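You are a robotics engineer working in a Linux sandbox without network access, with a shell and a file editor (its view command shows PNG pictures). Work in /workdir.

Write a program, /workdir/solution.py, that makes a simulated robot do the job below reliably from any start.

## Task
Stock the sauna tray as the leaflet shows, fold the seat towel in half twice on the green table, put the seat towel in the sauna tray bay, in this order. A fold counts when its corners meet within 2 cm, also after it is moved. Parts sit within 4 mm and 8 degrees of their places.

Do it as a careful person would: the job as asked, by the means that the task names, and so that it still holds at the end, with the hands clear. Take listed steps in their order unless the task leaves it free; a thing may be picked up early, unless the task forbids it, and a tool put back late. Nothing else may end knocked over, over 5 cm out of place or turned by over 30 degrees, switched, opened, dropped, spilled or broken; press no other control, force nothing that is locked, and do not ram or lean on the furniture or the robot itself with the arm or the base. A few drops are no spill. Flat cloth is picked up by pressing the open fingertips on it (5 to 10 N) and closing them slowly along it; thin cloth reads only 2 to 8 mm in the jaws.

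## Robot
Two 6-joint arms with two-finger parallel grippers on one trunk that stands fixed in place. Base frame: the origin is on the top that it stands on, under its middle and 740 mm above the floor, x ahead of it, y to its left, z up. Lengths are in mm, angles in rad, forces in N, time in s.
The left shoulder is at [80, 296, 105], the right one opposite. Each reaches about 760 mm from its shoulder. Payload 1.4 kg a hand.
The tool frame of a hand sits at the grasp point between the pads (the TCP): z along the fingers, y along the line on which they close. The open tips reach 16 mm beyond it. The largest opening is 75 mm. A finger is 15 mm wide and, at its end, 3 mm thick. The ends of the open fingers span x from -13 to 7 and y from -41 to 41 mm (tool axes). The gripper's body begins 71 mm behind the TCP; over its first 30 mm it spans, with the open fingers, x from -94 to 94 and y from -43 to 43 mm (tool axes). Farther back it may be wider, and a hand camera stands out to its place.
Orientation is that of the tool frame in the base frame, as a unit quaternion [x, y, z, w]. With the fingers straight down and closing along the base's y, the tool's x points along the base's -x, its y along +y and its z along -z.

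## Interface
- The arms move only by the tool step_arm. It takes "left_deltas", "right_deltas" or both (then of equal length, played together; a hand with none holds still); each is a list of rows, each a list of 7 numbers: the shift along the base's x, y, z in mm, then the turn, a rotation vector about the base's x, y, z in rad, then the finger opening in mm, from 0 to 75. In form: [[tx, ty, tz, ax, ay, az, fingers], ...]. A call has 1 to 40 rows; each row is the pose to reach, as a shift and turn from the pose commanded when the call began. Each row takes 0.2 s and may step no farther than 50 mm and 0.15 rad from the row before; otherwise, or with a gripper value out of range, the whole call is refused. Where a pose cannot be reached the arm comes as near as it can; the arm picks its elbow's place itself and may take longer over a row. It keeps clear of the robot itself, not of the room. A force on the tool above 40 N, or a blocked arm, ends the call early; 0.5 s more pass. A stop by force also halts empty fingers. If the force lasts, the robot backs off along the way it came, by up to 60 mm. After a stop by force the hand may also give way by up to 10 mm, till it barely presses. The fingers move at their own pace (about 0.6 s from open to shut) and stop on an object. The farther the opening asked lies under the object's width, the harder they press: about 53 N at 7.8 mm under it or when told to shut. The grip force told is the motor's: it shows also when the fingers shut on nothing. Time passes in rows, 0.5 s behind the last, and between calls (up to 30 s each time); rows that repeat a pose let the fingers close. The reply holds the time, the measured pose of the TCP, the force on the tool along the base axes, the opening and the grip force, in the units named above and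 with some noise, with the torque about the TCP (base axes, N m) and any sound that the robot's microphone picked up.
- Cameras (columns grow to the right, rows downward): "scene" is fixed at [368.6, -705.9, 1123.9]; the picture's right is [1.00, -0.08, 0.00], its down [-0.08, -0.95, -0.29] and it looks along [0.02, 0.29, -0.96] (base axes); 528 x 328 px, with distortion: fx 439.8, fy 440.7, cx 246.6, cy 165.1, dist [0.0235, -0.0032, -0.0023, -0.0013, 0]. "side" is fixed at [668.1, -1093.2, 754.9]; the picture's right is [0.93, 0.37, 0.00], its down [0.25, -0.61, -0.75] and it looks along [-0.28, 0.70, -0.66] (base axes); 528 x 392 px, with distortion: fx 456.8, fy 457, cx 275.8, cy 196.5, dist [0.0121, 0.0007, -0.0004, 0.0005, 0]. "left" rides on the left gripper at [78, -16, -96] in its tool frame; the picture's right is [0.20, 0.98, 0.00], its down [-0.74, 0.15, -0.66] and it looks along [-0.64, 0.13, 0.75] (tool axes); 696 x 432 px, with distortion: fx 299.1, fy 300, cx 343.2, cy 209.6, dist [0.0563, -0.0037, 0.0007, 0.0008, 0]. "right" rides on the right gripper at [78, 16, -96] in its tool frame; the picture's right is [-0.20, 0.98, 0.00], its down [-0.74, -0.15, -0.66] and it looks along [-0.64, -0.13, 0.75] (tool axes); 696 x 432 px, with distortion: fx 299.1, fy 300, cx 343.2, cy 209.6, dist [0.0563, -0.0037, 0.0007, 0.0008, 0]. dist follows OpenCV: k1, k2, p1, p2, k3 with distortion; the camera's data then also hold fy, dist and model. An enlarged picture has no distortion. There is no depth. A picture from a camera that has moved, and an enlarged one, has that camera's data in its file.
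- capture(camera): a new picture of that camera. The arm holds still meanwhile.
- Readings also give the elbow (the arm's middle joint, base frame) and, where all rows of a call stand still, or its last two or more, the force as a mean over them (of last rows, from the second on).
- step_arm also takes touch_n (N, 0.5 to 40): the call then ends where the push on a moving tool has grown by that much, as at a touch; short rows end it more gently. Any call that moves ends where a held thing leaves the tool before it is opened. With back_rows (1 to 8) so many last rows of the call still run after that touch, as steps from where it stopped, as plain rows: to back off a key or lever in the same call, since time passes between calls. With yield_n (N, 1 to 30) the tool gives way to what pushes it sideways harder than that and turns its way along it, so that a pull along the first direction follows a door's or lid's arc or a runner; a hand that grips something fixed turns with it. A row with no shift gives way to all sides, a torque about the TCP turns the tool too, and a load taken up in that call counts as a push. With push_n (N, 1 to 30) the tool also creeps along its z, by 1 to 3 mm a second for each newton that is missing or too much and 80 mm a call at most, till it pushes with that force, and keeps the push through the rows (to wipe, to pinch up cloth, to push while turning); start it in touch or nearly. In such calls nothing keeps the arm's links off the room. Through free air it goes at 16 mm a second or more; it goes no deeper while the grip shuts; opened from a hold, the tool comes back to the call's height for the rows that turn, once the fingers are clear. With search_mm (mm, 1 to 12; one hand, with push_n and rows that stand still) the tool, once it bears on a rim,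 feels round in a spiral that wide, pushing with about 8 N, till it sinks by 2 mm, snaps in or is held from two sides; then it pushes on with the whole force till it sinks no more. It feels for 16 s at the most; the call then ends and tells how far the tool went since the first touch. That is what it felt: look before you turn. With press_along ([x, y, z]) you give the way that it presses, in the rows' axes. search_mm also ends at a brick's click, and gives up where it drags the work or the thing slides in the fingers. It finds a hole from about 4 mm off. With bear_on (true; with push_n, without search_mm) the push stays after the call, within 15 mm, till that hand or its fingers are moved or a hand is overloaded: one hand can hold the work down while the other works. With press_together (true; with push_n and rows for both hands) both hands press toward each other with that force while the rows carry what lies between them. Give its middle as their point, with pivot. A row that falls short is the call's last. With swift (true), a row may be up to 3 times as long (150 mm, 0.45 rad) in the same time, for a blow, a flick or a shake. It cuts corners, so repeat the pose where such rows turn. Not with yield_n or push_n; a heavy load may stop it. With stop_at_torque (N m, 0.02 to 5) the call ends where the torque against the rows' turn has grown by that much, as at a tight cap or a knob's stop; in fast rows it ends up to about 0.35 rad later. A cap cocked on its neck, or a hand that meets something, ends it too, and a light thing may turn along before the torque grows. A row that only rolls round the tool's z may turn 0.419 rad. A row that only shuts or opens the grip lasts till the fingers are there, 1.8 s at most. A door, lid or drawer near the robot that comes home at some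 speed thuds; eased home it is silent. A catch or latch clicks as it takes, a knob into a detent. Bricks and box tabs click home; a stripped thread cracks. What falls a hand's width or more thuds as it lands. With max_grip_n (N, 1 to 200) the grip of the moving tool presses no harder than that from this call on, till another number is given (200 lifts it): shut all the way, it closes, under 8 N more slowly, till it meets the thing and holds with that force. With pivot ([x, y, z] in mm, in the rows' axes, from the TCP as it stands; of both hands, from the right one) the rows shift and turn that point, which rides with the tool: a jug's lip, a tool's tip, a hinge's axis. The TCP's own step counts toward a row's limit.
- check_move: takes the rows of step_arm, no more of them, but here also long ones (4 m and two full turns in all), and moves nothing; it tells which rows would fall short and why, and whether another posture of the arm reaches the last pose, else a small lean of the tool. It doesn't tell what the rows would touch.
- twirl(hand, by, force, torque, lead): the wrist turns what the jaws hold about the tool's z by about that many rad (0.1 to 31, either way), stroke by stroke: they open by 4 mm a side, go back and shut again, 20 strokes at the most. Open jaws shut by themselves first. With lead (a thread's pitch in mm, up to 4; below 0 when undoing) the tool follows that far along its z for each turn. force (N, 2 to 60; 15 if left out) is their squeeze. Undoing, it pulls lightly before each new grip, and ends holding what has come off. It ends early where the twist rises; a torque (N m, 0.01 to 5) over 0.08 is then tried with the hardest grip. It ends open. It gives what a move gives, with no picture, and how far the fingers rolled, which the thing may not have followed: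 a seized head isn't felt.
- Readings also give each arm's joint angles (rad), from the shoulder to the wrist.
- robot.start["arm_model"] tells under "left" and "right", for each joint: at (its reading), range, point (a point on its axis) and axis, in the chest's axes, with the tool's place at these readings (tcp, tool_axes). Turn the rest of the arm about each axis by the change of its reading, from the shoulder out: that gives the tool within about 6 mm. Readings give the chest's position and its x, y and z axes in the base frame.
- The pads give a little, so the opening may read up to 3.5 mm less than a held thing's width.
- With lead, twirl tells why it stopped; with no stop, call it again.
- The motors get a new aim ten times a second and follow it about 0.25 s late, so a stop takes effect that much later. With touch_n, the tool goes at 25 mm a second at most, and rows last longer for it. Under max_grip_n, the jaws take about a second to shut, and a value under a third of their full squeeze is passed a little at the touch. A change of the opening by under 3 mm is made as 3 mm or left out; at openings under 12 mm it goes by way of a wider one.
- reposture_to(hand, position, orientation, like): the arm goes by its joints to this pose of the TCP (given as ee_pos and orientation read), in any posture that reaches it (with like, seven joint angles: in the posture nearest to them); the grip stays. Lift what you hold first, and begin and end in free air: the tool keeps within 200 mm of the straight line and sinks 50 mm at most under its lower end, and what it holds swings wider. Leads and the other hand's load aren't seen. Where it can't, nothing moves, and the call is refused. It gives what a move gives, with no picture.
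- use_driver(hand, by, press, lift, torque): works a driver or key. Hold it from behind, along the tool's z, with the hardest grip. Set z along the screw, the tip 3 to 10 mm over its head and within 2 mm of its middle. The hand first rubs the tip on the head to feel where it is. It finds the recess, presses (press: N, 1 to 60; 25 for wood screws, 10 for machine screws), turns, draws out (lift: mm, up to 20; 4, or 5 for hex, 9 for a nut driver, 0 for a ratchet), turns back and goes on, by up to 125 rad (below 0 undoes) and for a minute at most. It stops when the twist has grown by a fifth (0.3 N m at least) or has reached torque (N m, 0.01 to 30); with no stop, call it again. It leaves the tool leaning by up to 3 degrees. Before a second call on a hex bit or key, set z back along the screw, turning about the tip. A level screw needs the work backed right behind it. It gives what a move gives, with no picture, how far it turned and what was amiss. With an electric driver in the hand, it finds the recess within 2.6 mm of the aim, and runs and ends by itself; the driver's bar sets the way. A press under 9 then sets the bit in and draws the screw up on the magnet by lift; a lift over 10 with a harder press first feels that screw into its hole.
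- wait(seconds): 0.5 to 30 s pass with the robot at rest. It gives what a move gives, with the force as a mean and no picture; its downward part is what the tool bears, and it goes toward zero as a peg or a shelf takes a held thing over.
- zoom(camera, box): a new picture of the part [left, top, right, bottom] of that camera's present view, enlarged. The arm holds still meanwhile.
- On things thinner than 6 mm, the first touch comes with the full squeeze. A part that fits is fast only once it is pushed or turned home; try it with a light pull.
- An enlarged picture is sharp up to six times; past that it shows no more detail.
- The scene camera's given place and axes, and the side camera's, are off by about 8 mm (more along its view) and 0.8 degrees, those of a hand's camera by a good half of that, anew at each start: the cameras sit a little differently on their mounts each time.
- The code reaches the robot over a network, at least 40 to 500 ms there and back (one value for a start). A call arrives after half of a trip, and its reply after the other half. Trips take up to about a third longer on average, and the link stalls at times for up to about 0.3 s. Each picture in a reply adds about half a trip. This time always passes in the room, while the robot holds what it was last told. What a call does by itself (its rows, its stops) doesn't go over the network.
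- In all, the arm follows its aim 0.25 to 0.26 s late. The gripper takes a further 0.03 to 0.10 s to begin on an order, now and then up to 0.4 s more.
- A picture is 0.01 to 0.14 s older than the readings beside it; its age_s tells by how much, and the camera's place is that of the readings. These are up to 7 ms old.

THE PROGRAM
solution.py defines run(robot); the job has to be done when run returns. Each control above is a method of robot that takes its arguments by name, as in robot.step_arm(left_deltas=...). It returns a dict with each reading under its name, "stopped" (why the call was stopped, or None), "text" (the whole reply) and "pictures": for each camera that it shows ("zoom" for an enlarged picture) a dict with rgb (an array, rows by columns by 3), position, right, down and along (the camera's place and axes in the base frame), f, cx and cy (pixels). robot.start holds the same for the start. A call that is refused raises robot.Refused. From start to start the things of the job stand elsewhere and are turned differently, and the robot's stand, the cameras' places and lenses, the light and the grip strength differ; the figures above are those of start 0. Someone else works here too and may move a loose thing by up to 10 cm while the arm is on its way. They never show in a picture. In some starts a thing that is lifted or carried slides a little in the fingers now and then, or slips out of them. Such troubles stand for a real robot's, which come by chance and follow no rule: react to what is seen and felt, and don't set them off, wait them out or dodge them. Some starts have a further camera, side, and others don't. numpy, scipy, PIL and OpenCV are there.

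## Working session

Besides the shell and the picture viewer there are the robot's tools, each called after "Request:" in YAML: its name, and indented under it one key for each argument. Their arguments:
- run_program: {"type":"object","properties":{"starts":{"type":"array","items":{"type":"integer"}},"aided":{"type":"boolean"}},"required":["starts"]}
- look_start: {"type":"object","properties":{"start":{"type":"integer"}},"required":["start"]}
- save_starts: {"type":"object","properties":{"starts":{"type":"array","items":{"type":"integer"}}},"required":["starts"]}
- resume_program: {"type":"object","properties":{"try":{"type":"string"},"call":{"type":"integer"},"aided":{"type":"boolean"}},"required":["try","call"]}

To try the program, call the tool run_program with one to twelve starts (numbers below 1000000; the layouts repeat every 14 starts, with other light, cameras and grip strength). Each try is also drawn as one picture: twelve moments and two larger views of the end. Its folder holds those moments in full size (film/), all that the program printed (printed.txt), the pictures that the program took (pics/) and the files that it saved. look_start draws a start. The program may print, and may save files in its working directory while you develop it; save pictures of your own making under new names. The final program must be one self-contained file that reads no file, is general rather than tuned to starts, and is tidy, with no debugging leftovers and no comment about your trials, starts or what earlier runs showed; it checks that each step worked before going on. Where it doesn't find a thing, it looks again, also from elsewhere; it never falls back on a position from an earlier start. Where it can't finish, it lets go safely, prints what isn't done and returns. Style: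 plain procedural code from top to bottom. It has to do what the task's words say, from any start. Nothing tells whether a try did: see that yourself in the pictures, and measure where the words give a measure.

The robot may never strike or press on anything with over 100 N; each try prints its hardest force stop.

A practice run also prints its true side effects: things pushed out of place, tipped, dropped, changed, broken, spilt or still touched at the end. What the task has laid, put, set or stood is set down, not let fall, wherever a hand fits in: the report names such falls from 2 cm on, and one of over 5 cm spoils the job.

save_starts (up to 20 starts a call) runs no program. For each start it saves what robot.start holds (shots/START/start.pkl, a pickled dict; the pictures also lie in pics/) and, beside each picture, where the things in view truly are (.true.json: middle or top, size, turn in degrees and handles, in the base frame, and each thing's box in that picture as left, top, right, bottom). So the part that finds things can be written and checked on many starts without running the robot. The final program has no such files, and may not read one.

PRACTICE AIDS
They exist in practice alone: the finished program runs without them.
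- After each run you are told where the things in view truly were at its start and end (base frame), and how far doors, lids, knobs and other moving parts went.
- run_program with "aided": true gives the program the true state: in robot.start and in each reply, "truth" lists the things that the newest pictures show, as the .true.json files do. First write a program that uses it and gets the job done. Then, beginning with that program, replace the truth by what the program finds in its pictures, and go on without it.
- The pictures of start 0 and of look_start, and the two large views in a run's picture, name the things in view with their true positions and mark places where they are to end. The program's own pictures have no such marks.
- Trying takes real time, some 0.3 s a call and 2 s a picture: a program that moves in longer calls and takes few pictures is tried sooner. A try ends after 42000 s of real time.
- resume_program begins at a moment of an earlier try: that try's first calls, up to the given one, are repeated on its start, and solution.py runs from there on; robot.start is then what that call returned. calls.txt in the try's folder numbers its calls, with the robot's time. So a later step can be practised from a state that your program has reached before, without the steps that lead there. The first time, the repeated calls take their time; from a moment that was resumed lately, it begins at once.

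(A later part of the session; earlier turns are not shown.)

```bash
cd /workdir && cat dev/src/99_run.py dev/src/90_cloth.py
```

```text
# ---------------------------------------------------------------- the job

def prepare(job):
    """Clear the scene camera's view, find everything, and learn the right arm's errors."""
    for hand in SIDE:
        find_mount(job, hand)
    if tool_now(job, "right")[1, 3] > -450:
        rise(job, "right")
    follow(job, {"right": np.array([joints_now(job, "right"), PARKED["right"]])})
    survey(job)
    shift_world(job, calibrate(job) @ inv(job.tray))


def finish_towel(job):
    """Fold the towel and lay it in the bay, going on from however it lies."""
    free_hands(job)
    stow(job, fold_towel(job))


def persist(job, step, tries):
    """Do a step, and begin it again when it goes wrong."""
    for _ in range(tries - 1):
        try:
            return step(job)
        except SETBACKS as trouble:
            print(f"Trying again: {trouble}.")
    step(job)


def give_up(job, trouble):
    """Put down what the hands hold, take them out of the way, and tell what is left to do."""
    with suppress(*SETBACKS):
        if job.load:
            lower(job, "right", shift(0, 0, -load_pose(job)[2, 3] - 30) @ tool_now(job, "right"))
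            let_go(job, job.load.width + PICK_PLAY)
        free_hands(job)
    undone = [f"the {name} is not stocked" for name in PARTS if name not in job.stocked]
    undone += ["the towel is not folded twice"] * (job.folds < 2) + ["the towel is not laid in the bay"]
    print(f"Stopped because {trouble}. Not done: {'; '.join(undone)}.")


def run(robot):
    job = begin(robot)
    try:
        persist(job, prepare, 3)
        for name in PARTS:
            stock(job, name)
        persist(job, prepare_desk, 3)
        persist(job, finish_towel, 10)
        print("The tray is stocked, and the folded towel lies in its bay.")
    except SETBACKS as trouble:
        give_up(job, trouble)


# ---------------------------------------------------------------- seeing the towel

TOWEL_SIDES, TOWEL_THICKNESS = np.array([335.0, 390.0]), 5.0


def towel_outline(job, views, layers=1):
    """The outline that all the views allow the towel, anticlockwise: rows 2 mm apart of x, y, z and if it is a true edge."""
    origin, size, maps = np.array([-150, -750]), (950, 1150), []
    for view in views:
        mask, blind = towel_mask(job, view)
        masks = 255 * np.dstack([mask | blind, blind, cv2.dilate(blind, np.ones((9, 9)), borderValue=1)])
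        for height in (0.3, layers + 0.3):
            plane = view.lens @ (inv(view.pose) @ shift(*origin, height * TOWEL_THICKNESS))[:3, [0, 1, 3]]
            maps.append(cv2.warpPerspective(masks, plane, size, flags=cv2.WARP_INVERSE_MAP | cv2.INTER_LINEAR, borderValue=(255,) * 3) > 127)
    possible, blind, doubtful = np.moveaxis(np.all(maps, 0), 2, 0)
    outlines = cv2.findContours(np.uint8(patches(possible & ~blind, 3) > 0), cv2.RETR_EXTERNAL, cv2.CHAIN_APPROX_NONE)[0]
    cells = max(outlines, key=cv2.contourArea, default=np.zeros((0, 1, 2)))[::-1, 0]
    if len(cells) < 80:
        raise Trouble("the towel is not to be seen")
    rows = np.c_[cv2.blur(np.float32(cells), (1, 3)) + origin, np.full(len(cells), layers * TOWEL_THICKNESS), ~doubtful[cells[:, 1], cells[:, 0]]]
    along = np.r_[0, np.cumsum(norm(np.diff(rows[:, :2], axis=0), axis=1))]
    return np.stack([np.interp(np.arange(0, along[-1], 2), along, column) for column in rows.T], 1)


def corner_at(edge, index):
    """The corner near a point of the outline: its place, its two edges' directions, and how far each runs straight."""
    lines, runs = [], []
    for way in (-1, 1):
        rows = edge[(index + way * np.arange(6, 110)) % len(edge)]
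        dx, dy, x, y = cv2.fitLine(np.float32(rows[:20, :2]), cv2.DIST_HUBER, 0, 0.01, 0.01)[:, 0]
        start, direction = np.array([x, y, rows[0, 2]]), np.array([dx, dy, 0]) * np.sign((rows[19] - rows[0])[:2] @ [dx, dy])
        off = norm(np.cross(rows[:, :3] - start, direction), axis=1)
        lines.append((start, direction))
        runs.append(12 + 2 * np.cumprod((off < 3 + 0.2 * np.arange(len(rows))) & (rows[:, 3] > 0.5)).sum())
    (a, along_a), (b, along_b) = lines
    point = a + along_a * np.linalg.lstsq(np.c_[along_a, -along_b], b - a, rcond=None)[0][0]
    inward = unit(np.cross([0, 0, 1], edge[(index + 14) % len(edge), :3] - edge[index - 14, :3]))
    square = abs(along_a @ along_b) < 0.35 and norm(point - edge[index, :3]) < 12 and min(runs) > 35
    return SimpleNamespace(point=point if square else edge[index, :3], index=index, square=square, runs=np.array(runs),
                           layers=round(point[2] / TOWEL_THICKNESS), edges=np.array([along_a, along_b]),
                           inward=unit(along_a + along_b) if square else inward,
                           merit=square - 2 * abs(along_a @ along_b) + min(*runs, 80) / 80)


def farthest(edge, direction):
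    """The corner that sticks out most in a direction."""
    return corner_at(edge, np.where(edge[:, 3] > 0.5, edge[:, :3] @ direction, -np.inf).argmax())


def tips_of(edge):
    """The corners of the outline, the most like a corner of the towel's own first."""
    back, ahead = unit(edge[:, :3] - np.roll(edge, 12, 0)[:, :3]), unit(np.roll(edge, -12, 0)[:, :3] - edge[:, :3])
    bend = np.arctan2(np.cross(back, ahead)[:, 2], (back * ahead).sum(1)) * (edge[:, 3] > 0.5)
    peaks = np.flatnonzero((bend > 0.7) & (bend == np.max([np.roll(bend, k) for k in range(-15, 16)], 0)))
    return sorted((corner_at(edge, index) for index in peaks), key=lambda tip: -tip.merit)


# ---------------------------------------------------------------- handling cloth

TIP_LENGTH = 16.0
PRESS = {"push_n": 7, "press_along": [0, 0, -1]}
YAW_PLAY = np.array([0, 0.15, -0.15, 0.3, -0.3])
# The least opening that the shut fingers read with so many sheets of the towel between them.
LEAST_GAP = {1: 1.0, 2: 3.0, 4: 8.3}


def within_reach(job, hand, poses, leans=np.arange(0, 1.8, 0.02)):
    """Joint readings for the poses, each tipped outward as far as it takes to reach it."""
    places = poses[..., None, :3, 3]
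    outward = shift(*np.moveaxis(places, -1, 0)) @ turn(2, heading(places - arm_foot(hand)))
    q = joints_for(job, hand, outward @ turn(1, -leans) @ inv(outward) @ poses[..., None, :, :])
    first = np.minimum(joint_room(q, 4), 0.08).argmax(-1)
    return np.take_along_axis(q, first[..., None, None], -2)[..., 0, :]


def both_hands(stops):
    """Stops that are given for the left hand, with their mirror image for the right."""
    return {hand: np.array(stops, float) * [1, -side, 1, -side, 1] for hand, side in SIDE.items()}


def overlook(job, hand, points):
    """Take a hand's camera to where it sees as many of the points as it can, from as steeply above as it can."""
    near = np.clip(0.7 * norm(np.ptp(points, axis=0)), 220, 380)
    postures = viewpoints(job, hand, points.mean(0), near, near + 240, points)
    score = outlook(true_links(job, hand, postures)[3] @ mount(job, hand), points) - 0.03 * abs(postures - joints_now(job, hand)).sum(1)
    travel(job, hand, postures[(score + job.rng.uniform(0, 0.05, len(score))).argmax()], 14)


def roomiest(job, xs, ys, yaws, stops):
    """Of these frames on the table, one near the middle in which the hands have room at their stops: x, y, z, heading, tilt."""
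    places, room = grid(xs, ys, yaws), 15
    frames = shift(places[:, 0], places[:, 1], 0) @ turn(2, places[:, 2])
    for hand in SIDE:
        for *point, yaw, tilt in stops[hand]:
            q = joints_for(job, hand, frames @ tool_at(point, yaw, tilt))
            room = np.minimum(room, own_clearance(job, hand, q, 30, solids_but(job))[0])
    return frames[(room - abs(places - places.mean(0)) @ [0.1, 0.1, 30]).argmax()]


def press_down(job, hand, pose, opening):
    """Bring the open fingers down to about this pose, till they press on what lies there."""
    follow(job, {hand: straight(job, hand, shift(0, 0, 32) @ pose, shift(0, 0, 14) @ pose)}, 10, {hand: opening})
    settle(job, hand, shift(0, 0, 14) @ pose, 1.5, 2)
    for rows in (8, 4, 4, 4):
        height = tool_now(job, hand)[2, 3]
        set_fingers(job, hand, [opening] * rows, **PRESS)
        if height - tool_now(job, hand)[2, 3] < 1.5:
            break


def feel_table(job, hand, places):
    """Touch the table at one of the places that the hand's camera shows to be bare, and correct the arm's height by that."""
    overlook(job, hand, places)
    view = look(job, hand)
    note_room(job, view)
    bare = sample(cv2.blur(np.float32(likeness(view, "table") > 0.6) * (1 - view.hidden), (41, 41)), project(view, places)[:, None])[:, 0]
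    poses = tool_at(places + [0, 0, TIP_LENGTH], heading(places - arm_foot(hand)), 0)
    above = joints_for(job, hand, shift(0, 0, 45) @ poses)
    best = (300 * bare + np.minimum(clearance(job, hand, above, 14, solids_but(job)), 40) - 0.1 * norm(places - places.mean(0), axis=1)).argmax()
    travel(job, hand, above[best])
    press_down(job, hand, poses[best], 14)
    job.arms[hand].errors[8] -= np.clip(tool_now(job, hand)[2, 3] - TIP_LENGTH, -9, 9)
    follow(job, {hand: straight(job, hand, shift(0, 0, 70) @ poses[best])})


def prepare_desk(job):
    """Look round the table in front of the robot, learn the left arm's errors, and choose where to work.

    The towel is spread on the desk, and folded on the bench; the x of both frames points away from the robot.
    """
    overlook(job, "right", places_round((300, 120), 150, 150))
    note_room(job, look(job, "right"))
    calibrate_left(job, np.array([330, -150, 0]))
    job.wall_foot = job.wall_foot[::4]
    feel_table(job, "left", places_round((200, 70), 120, 20))
    job.towel = None
    place_frames(job)


def place_frames(job):
    job.desk = roomiest(job, np.arange(130, 171, 10), np.arange(-160, -79, 10), [0.1, 0.2, 0.3],
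                        {"left": [(70, 150, 16, -2.5, 0), (310, 170, 40, -1.05, 0.3)],
                         "right": [(70, -150, 16, -1.4, 0), (310, -170, 40, 1.05, 0.3)]})
    job.bench = roomiest(job, np.arange(107, 148, 10), np.arange(-115, -44, 10), np.arange(-0.54, -0.33, 0.05),
                         {"left": [(10, 10, 27, -0.93, 0), (24, 180, 16, -2.45, 0), (315, 185, 37, -0.69, 0.55)],
                          "right": [(313, 22, 27, 0.17, 0), (24, 15, 16, 2.98, 0), (311, 10, 37, 0.16, 0.38)]})


def holds_cloth(job, hand, sheets=1):
    return LEAST_GAP[sheets] < gap(job, hand) < 35 and job.arms[hand].opening == 0


def glide(job, goals, step=22):
    """Move along straight lines through each hand's poses, if there is room."""
    paths, bodies = {}, {hand: np.vstack(body_now(job, hand))[None] for hand in SIDE}
    for hand, poses in goals.items():
        corners = [tool_now(job, hand), *poses]
        paths[hand] = within_reach(job, hand, np.vstack([blend(a, b, 8) for a, b in zip(corners, corners[1:])]))
        room, bodies[hand] = own_clearance(job, hand, paths[hand], gap(job, hand), solids_but(job))
        room = np.minimum(room, (bodies[hand][..., 2] - bodies[hand][..., 3]).min(-1))
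        if room.min() < min(room[0], 0) - 3:
            raise Trouble(f"no room for the {hand} arm to move the towel")
    between = apart(bodies["left"], bodies["right"])
    if between.min() < -ARM_GAP:
        raise Trouble("the arms would meet")
    follow(job, paths, step)


def draw(job, goals, step=22):
    """Glide with the cloth in the fingers."""
    glide(job, goals, step)
    if not all(holds_cloth(job, hand, job.arms[hand].sheets) for hand in goals):
        raise Trouble("the towel slipped out of the fingers")


def sweep(job, ways, step=22):
    """Take the cloth through each hand's stops: x, y, z, heading and tilt in the desk's frame."""
    draw(job, {hand: job.desk @ tool_at(stops[:, :3], *stops[:, 3:].T) for hand, stops in ways.items()}, step)


def plan_pinches(job, hand, tip, yaws, depth, further=0):
    """Ways to pinch the cloth so deep inside a tip of its outline, the best first; the first headings are liked best.

    The inner fingertip pins the cloth. The outer one runs along the table and scoops the edge up against it,
    for which the hand leans more as the fingers close. The pin may lie further along the closing line.
    """
    pressed = 2.7 * tip.layers
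    openings = np.r_[np.linspace(min(depth + further + 20, 75), 13 + tip.layers, 7 + 2 * tip.layers), 2.5 * tip.layers][:, None]
    sway = np.minimum(pressed / openings, 0.16 * tip.layers)
    rank, tilt = grid(np.arange(len(yaws)), np.arange(0, 0.81, 0.1)).T
    pins = tool_at((tip.point + depth * tip.inward) * [1, 1, 0], np.take(yaws, rank.astype(int)), tilt)
    side = np.sign(pins[:, :3, 1] @ tip.inward)
    poses = shift(0, 0, pressed + 7 * np.sin(tilt)) @ pins @ shift(0, side * further, 0) @ turn(0, -side * sway)
    poses = poses @ shift(0, -side * openings / 2, -TIP_LENGTH)
    q = joints_for(job, hand, shift(0, 0, [[8], [45], [8]]) @ poses[[0, 0, -1]])
    room = np.min([clearance(job, hand, postures, opening, solids_but(job))
                   for postures, opening in zip(q, [openings[0, 0], 75, openings[-1, 0]])], 0)
    score = np.where(room > 0, np.minimum(room, 6) - 8 * tilt - 0.7 * rank, -np.inf)
    if not np.isfinite(score.max()):
        raise Trouble(f"the {hand} hand has no room to pinch the towel")
    order = best_few(score, len(score))
    return [SimpleNamespace(hand=hand, tip=tip, yaw=yaws[int(rank[i])], poses=poses[:, i], openings=openings[:, 0], score=score[i])
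            for i in order[np.sort(np.unique(rank[order], return_index=True)[1])]]


def across(direction):
    """Headings at which the fingers close about along a direction, the truest first."""
    return heading(direction) + grid([0, -0.35, 0.35, -0.7, 0.7], [-np.pi / 2, np.pi / 2]).sum(1)


def pinch(job, plan):
    """Press the open fingertips on the cloth and close them along it.

    The plan gains the grip: the pose in which the shut fingers stand on the cloth as it lay.
    """
    hand, start = plan.hand, plan.poses[0]
    press_down(job, hand, start, plan.openings[0])
    plan.grip = shift(*(tool_now(job, hand) - start)[:2, 3], 0) @ plan.poses[-1]
    play(job, {hand: reachable(job, hand, plan.poses[:-1] @ inv(start) @ tool_now(job, hand))}, {hand: plan.openings[:-1]}, **PRESS)
    play(job, {hand: reachable(job, hand, plan.poses[[-1] * 3] @ inv(plan.poses[-2]) @ tool_now(job, hand))}, {hand: 0}, max_grip_n=200)
    if job.reading[hand + "_grasp_force"] < 32:
        for force in (40, 200):
            set_fingers(job, hand, [0], max_grip_n=force)


def let_down(job, inwards):
    """Open the fingers outward, clear of the lower layers, so that the corners fall flat; then lift the hands off."""
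    openings, poses = np.linspace(14, 44, 4), {}
    for hand, inward in inwards.items():
        tool = tool_now(job, hand)
        way = -np.sign(inward @ tool[:3, 1]) * tool[:3, 1]
        poses[hand] = shift(*np.outer(way * [1, 1, -1] + [0, 0, 0.15], (openings - 4) / 2)) @ tool
    play(job, {hand: within_reach(job, hand, path) for hand, path in poses.items()}, dict.fromkeys(inwards, openings))
    glide(job, {hand: [shift(0, 0, 20) @ path[-1] @ shift(0, 0, -50)] for hand, path in poses.items()}, 14)


def release(job, hand):
    """Lower any cloth in the fingers to the table, open them and lift them off."""
    tool = tool_now(job, hand)
    if holds_cloth(job, hand) and tool[2, 3] > 45:
        with suppress(Trouble):
            glide(job, {hand: [tool_at([*tool[:2, 3], 32 + ground(job, tool[:3, 3])], heading(tool[:3, 1]) - np.pi / 2, 0)]}, 14)
    if job.arms[hand].opening < 20:
        set_fingers(job, hand, [20, 30, 40])
    if tool_now(job, hand)[2, 3] < 80:
        follow(job, {hand: within_reach(job, hand, shift(0, 0, np.arange(0, 76, 15)) @ tool_now(job, hand))}, 15)


def towel_outlines(job, layers=1):
    """Outlines of the towel by the scene camera, then with one hand's camera added after the other, then by these alone."""
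    for hand in SIDE:
        park(job, hand)
    views = [view_towel(job)]
    for hand in ("right", "left"):
        edge = towel_outline(job, views, layers)
        yield edge
        overlook(job, hand, edge[::20, :3] + 20 * unit(edge[::20, :3] - edge[:, :3].mean(0)))
        views.append(look(job, hand))
        note_room(job, views[-1])
        park(job, hand)
    yield towel_outline(job, views, layers)
    yield towel_outline(job, views[1:], layers)


def nearby_tip(job, hand, tip, layers):
    """A tip of the towel as the camera of a hand that stands close to it sees it."""
    edge = towel_outline(job, [look(job, hand)], layers)
    away = norm(edge[:, :3] - tip.point, axis=1)
    closer = corner_at(edge, np.where((edge[:, 3] > 0.5) & (away < 55), edge[:, :3] @ tip.inward + 0.25 * away, np.inf).argmin())
    if away[closer.index] > 45:
        raise Trouble("the towel is no longer where it was")
    return closer if closer.square or not tip.square or edge[away < 25, 3].all() else tip


def closer_look(job, hand, tip, yaw):
    """Take a hand, from above, to where it could pinch a tip of the towel. Gives the tip as its camera sees it from there."""
    if not holds_cloth(job, OTHER[hand]):
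        park(job, OTHER[hand])
    way = within_reach(job, hand, shift(0, 0, [45, 60, 75, 90, 105]) @ plan_pinches(job, hand, tip, yaw + YAW_PLAY, 33)[0].poses[0])
    room = clearance(job, hand, way, 75, solids_but(job))
    way = way[:np.cumprod(room > min(room[0], 15) - 1).sum()]
    travel(job, hand, way[-1], 75)
    follow(job, {hand: np.vstack([joints_now(job, hand), way[::-1]])})
    return nearby_tip(job, hand, tip, tip.layers)


def take_tip(job, hand, tip, yaw, sheets=1):
    """Pinch the towel by a tip of its outline, till so many sheets are felt in the fingers. Gives the plan that worked."""
    for depth in np.array([26, 33, 40]) + 5 * tip.layers:
        tip = closer_look(job, hand, tip, yaw)
        plan = plan_pinches(job, hand, tip, yaw + YAW_PLAY, depth, 21 * (sheets > 1))[0]
        pinch(job, plan)
        if holds_cloth(job, hand, sheets):
            job.arms[hand].sheets = sheets
            return plan
        release(job, hand)
    raise Trouble("the fingers missed the towel")
```

```bash
cd /workdir && cat dev/src/92_spreading.py dev/src/50_planning.py dev/src/15_body.py; cat dev/xlib.py
```

```text
# ---------------------------------------------------------------- spreading the towel

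# Where over the desk the towel hangs, the left hand's heading there, and the rolls that a hand may take on the way.
HANG_X, HANG_Z, HANG_YAW = 75, 410, -1.05
ROLLS = np.linspace(-1.9, 1.9, 13)


def desk_place(job, hand):
    return (inv(job.desk) @ tool_now(job, hand))[:3, 3]


def half_span(job):
    return norm(desk_place(job, "left") - desk_place(job, "right")) / 2


def edge_frame(tips):
    """The frame on the table midway between the left and right hand's tips; x is square to the edge, ahead of the hands."""
    left, right = tips["left"].point, tips["right"].point
    return shift(*(left + right)[:2] / 2, 0) @ turn(2, heading(left - right) - np.pi / 2)


def corners_of(edge, frame, end):
    """For each hand, the outline's corner on its side, at the frame's near end (-1) or far end (1)."""
    return {hand: farthest(edge, frame[:3, :3] @ [end, -SIDE[hand], 0]) for hand in SIDE}


def span(tips):
    return norm(tips["left"].point - tips["right"].point)


def unlike_hem(edge, tips, first, second):
    """How unlike a short edge of the towel the outline is, from one of its tips on to another."""
    steps = [(tip.index - first.index) % len(edge) for tip in (second, *tips)]
    return min(abs(2 * steps[0] - TOWEL_SIDES[0]) / 25, 2) + 0.8 * min(sum(0 < step < steps[0] for step in steps), 2)


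def hoist_costs(job, places):
    """The ways to lift the towel from each hand's place to where it hangs, in steps at which the hands may roll.

    Gives each hand's poses by step and roll, and what the best way on costs by step and both hands' rolls.
    """
    flat = {hand: complex(*apply(inv(job.desk), place[None])[0, :2]) for hand, place in places.items()}
    middle, share = np.mean(list(flat.values())) + 1e-6, np.clip(np.arange(-2, 13) / 12, 0, 1)
    poses, own, bodies = {}, dict.fromkeys(SIDE, np.zeros((1, 1))), {hand: np.vstack(body_now(job, hand))[None, None] for hand in SIDE}
    for hand, place in places.items():
        offset = flat[hand] - middle
        way = middle + share * (HANG_X - middle) + offset * (-SIDE[hand] * 1j * min(abs(offset), 125) / offset) ** share
        points = apply(job.desk, np.c_[way.real, way.imag, np.linspace(place[2] + 35, HANG_Z, len(share))])[:, None]
        yaws = heading(points - arm_foot(hand)) + ROLLS
        poses[hand] = tool_at(points, yaws, 0)
        room, bodies[hand] = own_clearance(job, hand, within_reach(job, hand, poses[hand]), 5, solids_but(job))
        astray = yaws - heading(job.desk[:3, 0]) + SIDE[hand] * HANG_YAW
        own[hand] = np.maximum(12 - room, 0) ** 2 + astray ** 2 * (0.1 + 100 * (share[:, None] == 1))
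    bodies = [np.broadcast_to(body, (len(share), *body.shape[1:])) for body in bodies.values()]
    between = np.array([apart(left[:, None], right) for left, right in zip(*bodies)])
    costs = own["left"][:, :, None] + own["right"][:, None] + np.maximum(ARM_GAP + 16 - between, 0) ** 2
    for step in reversed(range(len(share) - 1)):
        costs[step] += cv2.erode(costs[step + 1], None)
    return poses, costs


def nearest_roll(poses, tool):
    return (poses[0, :, :3, 1] @ tool[:3, 1]).argmax()


def hoist(job, hands):
    """Lift the towel till it hangs from the hands, which roll on the way so as to keep apart."""
    poses, costs = hoist_costs(job, {hand: tool_now(job, hand)[:3, 3] for hand in hands})
    rolls = [[nearest_roll(poses[hand], tool_now(job, hand)) if hand in hands else 0 for hand in SIDE]]
    cells = np.argwhere(costs[0] >= 0)
    for cost in costs[1:]:
        rolls.append(cells[np.where(abs(cells - rolls[-1]).max(1) < 2, cost.ravel(), np.inf).argmin()])
    draw(job, {hand: poses[hand][np.arange(len(costs)), roll] for hand, roll in zip(SIDE, np.transpose(rolls)) if hand in hands}, 30)


def pinches_in_reach(job, hand, edge, tips):
    """For each tip at or close to which the hand has room to pinch: the tip, what it is worth, and the ways to pinch it."""
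    for tip in tips:
        for aside in (0, 14, -14, 24, -24):
            with suppress(Trouble):
                spot = corner_at(edge, (tip.index + aside) % len(edge))
                plans = plan_pinches(job, hand, spot, across(spot.inward), 31)
                if plans[0].score > 0:
                    yield tip, 0.3 * tip.merit - 0.02 * abs(aside) + job.rng.uniform(0, 0.3), plans
                    break


def best_together(job, lefts, rights):
    """The score of the best two of these pinches from which the hands can lift the towel, and the two."""
    poses, costs = hoist_costs(job, {plan.hand: plan.poses[-1, :3, 3] for plan in (lefts[0], rights[0])})
    rolls, bodies = [], []
    for hand, plans in zip(SIDE, (lefts, rights)):
        rolls.append([nearest_roll(poses[hand], plan.poses[-1]) for plan in plans])
        tools = shift(0, 0, [0, 60 * (hand == "right")]) @ [plan.poses[[-1, 0]] for plan in plans]
        bodies.append(own_clearance(job, hand, joints_for(job, hand, tools), 40, [])[1].reshape(len(plans), -1, 4))
    cost = costs[0][np.ix_(*rolls)] + 3 * np.maximum(ARM_GAP + 16 - apart(bodies[0][:, None], bodies[1]), 0) ** 2
    scores = 0.07 * np.add.outer([plan.score for plan in lefts], [plan.score for plan in rights]) - cost / 200
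    i, j = np.unravel_index(scores.argmax(), scores.shape)
    return scores[i, j], [lefts[i], rights[j]]


def choose_pinches(job, edge):
    """A pinch for each hand, most likely at the two ends of a short edge; or for one hand if no two can be made."""
    found, pairs = tips_of(edge), []
    options = {hand: list(pinches_in_reach(job, hand, edge, found[:8])) for hand in SIDE}
    choices = [(merit + 0.07 * plans[0].score - 5, plans[:1]) for hand in SIDE for _, merit, plans in options[hand]]
    for (left, left_merit, lefts), (right, right_merit, rights) in product(*options.values()):
        tips = {"left": lefts[0].tip, "right": rights[0].tip}
        askew = np.arccos(edge_frame(tips)[:3, 0] @ job.desk[:3, 0])
        unlike = min(unlike_hem(edge, found, left, right), unlike_hem(edge, found, right, left))
        if span(tips) > 170 and askew < 2:
            pairs.append((left_merit + right_merit - 0.2 * askew - unlike, lefts, rights))
    for merit, lefts, rights in sorted(pairs, key=lambda pair: -pair[0])[:8]:
        score, plans = best_together(job, lefts, rights)
        choices.append((merit + score, plans))
    if not choices:
        raise Trouble("the towel lies out of reach")
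    return max(choices, key=lambda choice: choice[0])[1]


def stretch(job):
    """Part the hands till the cloth that hangs from them holds them back. Gives half their distance."""
    lags = []
    while half_span(job) < 250 and (len(lags) < 2 or lags[-1] < 7):
        wanted = half_span(job) + 14
        sweep(job, both_hands([(HANG_X, wanted, HANG_Z, HANG_YAW, 0)]), 8)
        lags.append(wanted - half_span(job))
    sweep(job, both_hands([(HANG_X, half_span(job) - sum(lags[-2:]) - 6, HANG_Z, HANG_YAW, 0)]))
    return half_span(job)


def lay_out(job, hands):
    """Let the towel hang from the hands, and draw it away from the robot so that its lower part trails on the table.

    The length for which there is no room goes into a pleat, and the held edge comes to lie flat beyond that.
    If it is longer than a short edge, it is laid aside, so that the towel's right edge can be taken next.
    """
    hoist(job, hands)
    half = min(stretch(job), 175) if len(hands) == 2 else 0
    stops = [(HANG_X, 385, 0), (190, 335, 0), (275, 285, 0), (285, 200, 0.1), (220, 90, 0.2), (235, 50, 0.3), (290, 34, 0.3)]
    ways = both_hands([(x, half, z, HANG_YAW, tilt) for x, z, tilt in stops])
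    if 2 * half > TOWEL_SIDES[0]:
        ways["left"][3:, :2] = [(240, 200), (170, 220), (140, 225), (130, 230)]
        ways["right"][3:, :2] = [(275, -90), (255, 20), (250, 45), (250, 60)]
    sweep(job, {hand: ways[hand] for hand in hands})
    let_down(job, {hand: job.desk[:3, :3] @ [-1, SIDE[hand], 0] for hand in hands})


def free_hands(job, lifted=45):
    """Lay out what the hands have lifted of the towel so high, with one hand if both can't; let go, and park the arms."""
    hands = sorted((hand for hand in SIDE if tool_now(job, hand)[2, 3] > lifted), key=lambda hand: gap(job, hand))
    for count in (2, 1, 0, 0):
        hands = [hand for hand in hands if holds_cloth(job, hand)][:count]
        for step, hand in product((release, park), SIDE):
            job.arms[hand].sheets = 1
            if hand not in hands:
                with suppress(Trouble):
                    step(job, hand)
        if hands:
            with suppress(Trouble):
                lay_out(job, hands)


def spread(job):
    """Lay the towel out till a short edge lies straight, with both its corners flat, towards the robot. Gives the corners."""
    for attempt in range(7):
        for edge in islice(towel_outlines(job), 2):
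            corners = corners_of(edge, job.desk, -1)
            hem = inv(job.desk) @ edge_frame(corners)
            if (attempt and all(corner.square and corner.runs.min() > 50 for corner in corners.values())
                    and abs(span(corners) - TOWEL_SIDES[0]) < 18 and hem[0, 0] > 0.9 and hem[0, 3] < 160):
                return corners
        try:
            plans = choose_pinches(job, edge)
            for plan in plans:
                take_tip(job, plan.hand, plan.tip, plan.yaw)
            lay_out(job, [plan.hand for plan in plans])
        except Trouble as trouble:
            print(f"Trying again: {trouble}.")
            free_hands(job, 0)
    raise Trouble("the towel would not lie flat")


# ---------------------------------------------------------------- keeping clear

# The robot lets its arms come no closer to each other than this.
ARM_GAP = 17


def solid(pose, size, radius=0.0):
    """A box with rounded upright edges that stands on the pose."""
    return SimpleNamespace(inverse=inv(pose @ shift(0, 0, size[2] / 2)).astype(np.float32),
                           half=np.float32(size) / 2, radius=np.float32(radius))


def part_solid(name, pose):
    part = PARTS[name]
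    return solid(pose, part.size, part.size[0] / 2 if part.round else 2)


def pocket_pose(job, name):
    return job.tray @ shift(*PARTS[name].pocket, TRAY_FLOOR)


def tray_solids(job):
    """The block with the pockets and the three walls of the bay."""
    width, depth, top = TRAY_SIZE
    wall, block = (width - BAY_SIZE[0]) / 2, depth / 2 + BAY_MIDDLE[1] - BAY_SIZE[1] / 2
    boxes = [(0, (block - depth) / 2, width, block), (0, (depth - wall) / 2, width, wall),
             ((width - wall) / 2, 0, wall, depth), ((wall - width) / 2, 0, wall, depth)]
    return [solid(job.tray @ shift(x, y, 0), (*size, top)) for x, y, *size in boxes]


def ground(job, points):
    """The height of table, bay or pocket block under the points."""
    flat = (points[..., :2] - job.tray[:2, 3]) @ job.tray[:2, :2]
    in_bay = (abs(flat - BAY_MIDDLE) < np.array(BAY_SIZE) / 2).all(-1)
    return np.where(in_bay, TRAY_FLOOR, TRAY_SIZE[2] * (abs(flat) < np.array(TRAY_SIZE[:2]) / 2).all(-1))


def solids_but(job, *names):
    """The room, the tray, the towel and the parts, without the named ones. A lost part may be in its pocket."""
    lying = [name for name in PARTS if not job.load or name != job.load.name]
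    things = {name: part_solid(name, job.poses.get(name, pocket_pose(job, name))) for name in lying}
    things.update(job.fixtures, towel=job.towel)
    return [thing for name, thing in things.items() if thing and name not in names] + tray_solids(job)


def distance(balls, solids):
    """How far each set of spheres stays from the solids."""
    centres = balls[..., :3].reshape(-1, 3).astype(np.float32)
    nearest = np.full(len(centres), 200, np.float32)
    for thing in solids:
        x, y, z = abs(thing.inverse[:3, :3] @ centres.T + thing.inverse[:3, 3:]) - thing.half[:, None]
        x, y = x + thing.radius, y + thing.radius
        flat = np.sqrt(np.maximum(x, 0) ** 2 + np.maximum(y, 0) ** 2) + np.minimum(np.maximum(x, y), 0) - thing.radius
        outside = np.sqrt(np.maximum(flat, 0) ** 2 + np.maximum(z, 0) ** 2)
        nearest = np.minimum(nearest, outside + np.minimum(np.maximum(flat, z), 0))
    return (nearest.reshape(balls.shape[:-1]) - balls[..., 3]).min(-1)


def apart(balls, others):
    """How far each set of spheres stays from another."""
    balls, others = np.float32(balls), np.float32(others)
    a, b = balls[..., :3], others[..., :3]
    squares = (a ** 2).sum(-1)[..., None] + (b ** 2).sum(-1)[..., None, :] - 2 * a @ np.swapaxes(b, -1, -2)
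    return (np.sqrt(np.maximum(squares, 0)) - balls[..., 3:] - others[..., None, :, 3]).min((-1, -2))


def own_clearance(job, hand, q, opening, solids, load=None):
    """How far the arm and its load (spheres in the tool's frame) stay from solids and itself; and all its spheres."""
    upper, fore, wrist, tool = true_links(job, hand, np.nan_to_num(q))
    fingers = moved(tool, np.vstack(hand_spheres(hand, opening) + ([] if load is None else [load])))
    base = moved(upper, LINK_SPHERES[0])
    arm = np.concatenate([fingers, moved(fore, LINK_SPHERES[1]), moved(wrist, LINK_SPHERES[2])], -2)
    return np.min([distance(arm, solids), 2 * distance(base[..., 1:, :], solids),
                   apart(fingers, base[..., LINK_SPHERES[0][:, 2] < 180, :]) - 2,
                   apart(fingers, moved(shift(*arm_foot(hand)), FOOT_SPHERES)) + 3,
                   400 * joint_room(q)], 0), np.concatenate([arm, base], -2)


def clearance(job, hand, q, opening, solids, load=None):
    """How far the arm and its load stay from everything, in each posture."""
    other, rooms = np.vstack(body_now(job, OTHER[hand])[4:]), []
    for block in np.array_split(q.reshape(-1, 6), q.size // 1200 + 1):
        room, whole = own_clearance(job, hand, block, opening, solids, load)
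        floor = np.minimum(ground(job, whole[:, 0]), TRAY_FLOOR)
        bulk = whole[:, (whole[:1, :, 3] > 12).any(0) | (np.arange(whole.shape[1]) % 7 == 0)]
        rooms.append(np.min([room, (whole[..., 2] - whole[..., 3]).min(-1) + 6 - floor, apart(bulk, other) - ARM_GAP], 0))
    return np.concatenate(rooms).reshape(q.shape[:-1])


def stations(path):
    """Postures along a joint path, closer together near its ends, and about how far the tool has gone at each."""
    along = 350 * np.r_[0, np.cumsum(norm(np.diff(path, axis=0) * [1, 1, 1, 0.7, 0.7, 0.4], axis=1))] + np.linspace(0, 1, len(path))
    near = np.minimum([0, 4, 10, 19, 32], along[-1] * np.arange(5) / 26)
    at = np.r_[near, np.linspace(near[-1], along[-1] - near[-1], 22)[1:-1], along[-1] - near[::-1]]
    return np.c_[np.stack([np.interp(at, along, joint) for joint in path.T], 1), at]


def route(job, hand, start, goal, opening, solids, load=None):
    """A joint path that bends round whatever stands between two postures."""
    share = np.linspace(0, 1, 41)
    line = start + np.sin(share[:, None] * np.pi / 2) ** 2 * (goal - start)
    bends = np.sin(np.pi * np.outer(share, [1, 2, 3]))
    ends = clearance(job, hand, line[[0, -1]], opening, solids, load)
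    if ends[1] < -3:
        raise Trouble(f"no room for the {hand} arm at its goal")
    rng, best = np.random.default_rng(0), np.zeros((3, 6))
    for attempt, spread in enumerate([0, 0.06, 0.12, 0.08, 0.04, 0.03] + [0.3, 0.15, 0.08, 0.04] * 5):
        weights = best * rng.uniform(0.7, 1, (50 if spread else 1, 1, 1))
        weights += spread * rng.normal(size=weights.shape) * [[1], [0.5], [0.3]]
        weights[0] = best
        paths = np.array([stations(path) for path in line + bends @ weights])
        paths, gone = paths[..., :6], paths[..., 6]
        wanted = np.minimum(np.minimum(ends[0] + 0.25 * gone, ends[1] + 0.25 * (gone[:, -1:] - gone)), 28)
        room = clearance(job, hand, paths, opening, solids, load)
        lack = np.maximum(wanted - room, 0) + 3 * np.maximum(np.minimum(wanted, 8) - room, 0)
        tool = true_links(job, hand, paths)[3][..., :3, 3]
        risk = np.maximum(tool[..., 2] - 320, 0) / 10 + (0 if load is None else np.maximum(40 - on_table(job, tool), 0) / 5)
        i = ((lack ** 2 + risk ** 2).sum(1) + 300 * (weights ** 2).sum((1, 2))).argmin()
        best, enough = weights[i], 25 if attempt == 0 else 6 if attempt == 25 else 16
        if (attempt == 0 or attempt % 4 == 1 < attempt) and (room[i] > np.minimum(wanted[i] - 4, enough)).all():
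            if clearance(job, hand, paced({hand: paths[i]}, 8)[hand], opening, solids, load).min() > min(*ends, 8) - 2.5:
                return paths[i]
    raise Trouble(f"no free way for the {hand} arm")


def travel(job, hand, goal, opening=None, load=None):
    """Take the arm to a posture; an opening is made on the way."""
    wide = max(gap(job, hand), opening or 0)
    path = route(job, hand, joints_now(job, hand), goal, wide, solids_but(job), load)
    follow(job, {hand: path}, 33, None if opening is None else {hand: opening})


def outlook(cameras, points):
    """How well hand cameras see the points: all of them past the shut fingers, and from steeply above."""
    x, y, z = np.moveaxis(apply(inv(cameras), points), -1, 0)
    free = np.minimum.reduce([1.05 * z - abs(x), y + 0.66 * z, np.maximum(abs(x) - 0.12 * z, 0) - 0.1 * z - y])
    seen = np.minimum(free / 60, 0.3)
    return seen.mean(1) + seen.min(1) + unit(cameras[:, None, :3, 3] - points)[..., 2].mean(1)


def viewpoints(job, hand, point, near, far, spread=None):
    """Postures in which the hand is well clear and its camera sees a point past the fingers.

    With points that are spread round it, only those that overlook them well are given, the best first.
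    """
    low, high, count = [-0.7, -0.6, -1.1, near, -0.3, -0.5], [0.7, 1.0, 1.1, far, 0.3, -0.2], 2500
    if spread is not None:
        low, high, count = [-0.7, -0.6, -1.9, near, -0.65, -0.45], [0.7, 1.2, 1.9, far, 0.65, -0.1], 20000
    yaw, tilt, roll, reach, column, row = np.random.default_rng(1).uniform(low, high, (count, 6)).T
    tools = tool_at(np.zeros((count, 3)), heading(point - arm_foot(hand)) + yaw, tilt, roll)
    sight_line = reach[:, None] * unit(np.c_[column, row, np.ones(count)])
    tools[:, :3, 3] = point - apply(tools @ mount(job, hand), sight_line[:, None])[:, 0]
    q = joints_for(job, hand, tools)
    usable = (joint_room(q) > 0.1) & (q[:, 1] > -0.6) & (tools[:, 2, 3] > 140)
    q = q[usable]
    if spread is not None:
        q = q[np.argsort(-outlook(tools[usable] @ mount(job, hand), spread))[:600]]
    room = clearance(job, hand, q, 75, solids_but(job))
    q = q[room > np.clip(room.max(initial=0) - 8, 10, 35)]
    if not len(q):
        raise Trouble(f"the {hand} camera can't get a view")
    return q


def nearest(postures, q):
    return postures[abs(postures - q).max(1).argmin()]


def spheres(start, end, count):
    """Rows of centre and radius along a line."""
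    return np.linspace(start, end, count, dtype=float)


def moved(T, balls):
    centres = apply(T, balls[:, :3])
    return np.concatenate([centres, np.broadcast_to(balls[:, 3:], centres.shape[:-1] + (1,))], -1)


def hand_spheres(hand, opening):
    """The convex pieces of a hand in its tool frame, each as rows of centre and radius."""
    slices = [(14, -8, 2, 3), (4, -16, 3, 3), (-8, -27, 5, 4), (-22, -39, 7, 4), (-38, -56, 10, 4), (-55, -82, 13, 4)]
    finger = [spheres((7 - r, opening / 2 + r, z, r), (back + r, opening / 2 + r, z, r), n) for z, back, r, n in slices]
    fingers = [np.vstack(rows) * [1, side, 1, 1] for side in (-1, 1) for rows in (finger[:4], finger[3:])]
    rail = np.c_[grid(np.linspace(-82, -7, 4), np.linspace(-31, 31, 4), [-82]), np.full(16, 15)]
    motor = np.vstack([spheres((-44, 0, -112, 32), (-44, 0, -170, 38), 4), spheres((-80, -14, -108, 17), (-80, 14, -108, 17), 2)])
    camera = np.array([[86, 17 * SIDE[hand], -110, 20.0]])
    return fingers + [rail, motor, camera, spheres((-10, 0, -125, 8), (75, 14 * SIDE[hand], -122, 8), 7)]


# Upper arm, forearm and wrist in their own frames, and the foot that they stand on.
LINK_SPHERES = [np.vstack([[0, 0, 0, 54], np.c_[grid([0], [-14, 14], np.linspace(38, UPPER_ARM, 7)), np.full(14, 33)]]),
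                np.vstack([spheres((0, 0, 0, 45), (60, 0, 60, 42), 3), spheres((100, 0, 60, 38), (245, 0, 60, 40), 5)]),
                np.vstack([spheres((0, 0, 0, 40), (65, 0, -WRIST_DROP, 40), 4), [[25, 0, -WRIST_DROP, 38]]])]
FOOT_SPHERES = spheres((0, 0, -75, 55), (0, 0, 0, 55), 3)


def _zoom(job,hand): look(job,hand,tool_now(job,hand)[:3,3]+grid([-55,55],[-55,55],[-25,10]))
def _aided(): return 'seat towel' in _D.truth
def _near(job,h,label):
    _zoom(job,h); t=_D.fresh.get('seat towel')
    if t:
        c=apply(inv(tool_now(job,h)),np.array(t['own_corners'])); i=np.where(norm(c,axis=1)<70)[0]
        _log(label,h,i,' | '.join(_f(x,0) for x in c[i]),'gap',gap(job,h))
def _grips(job,*a):
    if holds_cloth(job,'right'): _near(job,'right','GRIP')
_wrap('let_down',before=_grips)
_wrap('pinch',lambda r,job,p:_near(job,p.hand,'TOOK'))
def _report(job,label,frame):
    t=_D.fresh.get('seat towel')
    if not t: return
    C=np.array(t['own_corners']); c=(C-C.mean(0))@frame[:3,:3]; c[:,2]=C[:,2]; c=c[np.argsort(c[:,2])]
    if label=='fold1':
        c=c[np.argsort(c[:,0])]; _log('STACK',label,'top-bottom near',_f((c[1]-c[0])*np.sign(c[1,2]-c[0,2]),0),'far',_f((c[3]-c[2])*np.sign(c[3,2]-c[2,2]),0))
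    else: _log('STACK',label,' | '.join(_f(x,0) for x in c),'max %.0f'%norm(c[:,None,:2]-c[:,:2],axis=2).max())
def _after_inspect(r,job):
    layers=2*job.folds
    near,far=r; _log('SIDES',_f([norm(far[h].point-near[h].point) for h in SIDE]+[span(near),span(far)],0)); _report(job,'fold%d'%(layers//2),job.bench)
    if layers==4: _peek(job,at=(390,-100,0),size=130)
_wrap('inspect_fold',_after_inspect)
def _after_stow(job,*a): _peek(job,at=(540,-460,0),size=180); _report(job,'bay',job.tray)
_wrap('check_bay',before=_after_stow)
_wrap('choose_pinches',lambda r,job,e:_log('CHOSE',{p.hand:_f(p.tip.point[:2],0) for p in r}))
_wrap('nearby_tip',lambda r,*a:(_log('CLOSER'),_after_corner(r,None)))
_wrap('stretch',lambda r,job:_log('STRETCH %.0f'%(2*r)))

_persist=persist
def persist(job,step,tries): return _persist(job,step,min(tries,4))

def _auto(robot):
    """Find the try and call that this run resumes."""
    import glob,os
    for d in sorted(glob.glob('/workdir/runs/*/rec.pkl'))[::-1]:
        name=d.split('/')[-2]
        if name[:3]<'066': break
        if not any(abs(float(l.split()[1][1:])-robot.start['t'])<40 and ' '.join('%.0f'%v for v in robot.start['right_ee_pos'])[:3] in l for l in open(d[:-7]+'log.txt') if ' step ' in l): continue
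        rec=_pk.load(open(d,'rb'))
        if rec['calls'][0][0]=='old': continue
        best=min(((sum(norm(np.subtract(c[2][k],robot.start[k])) for k in ('left_ee_pos','right_ee_pos','t')),i+1) for i,c in enumerate(rec['calls']) if 'left_ee_pos' in c[2]))
        if best[0]<4:
            del rec; _print('resuming',name,best); return _resume(robot,name,best[1])
    raise SystemError('no match')

class _Cap(BaseException): pass
def _cap(*a,**k):
    if len(_D.calls)>_D.cap and not _D.capped: _D.capped=True; raise SystemError('call cap')
_D.cap=1100; _D.capped=False
_wrap('towel_outlines',before=_cap)
```

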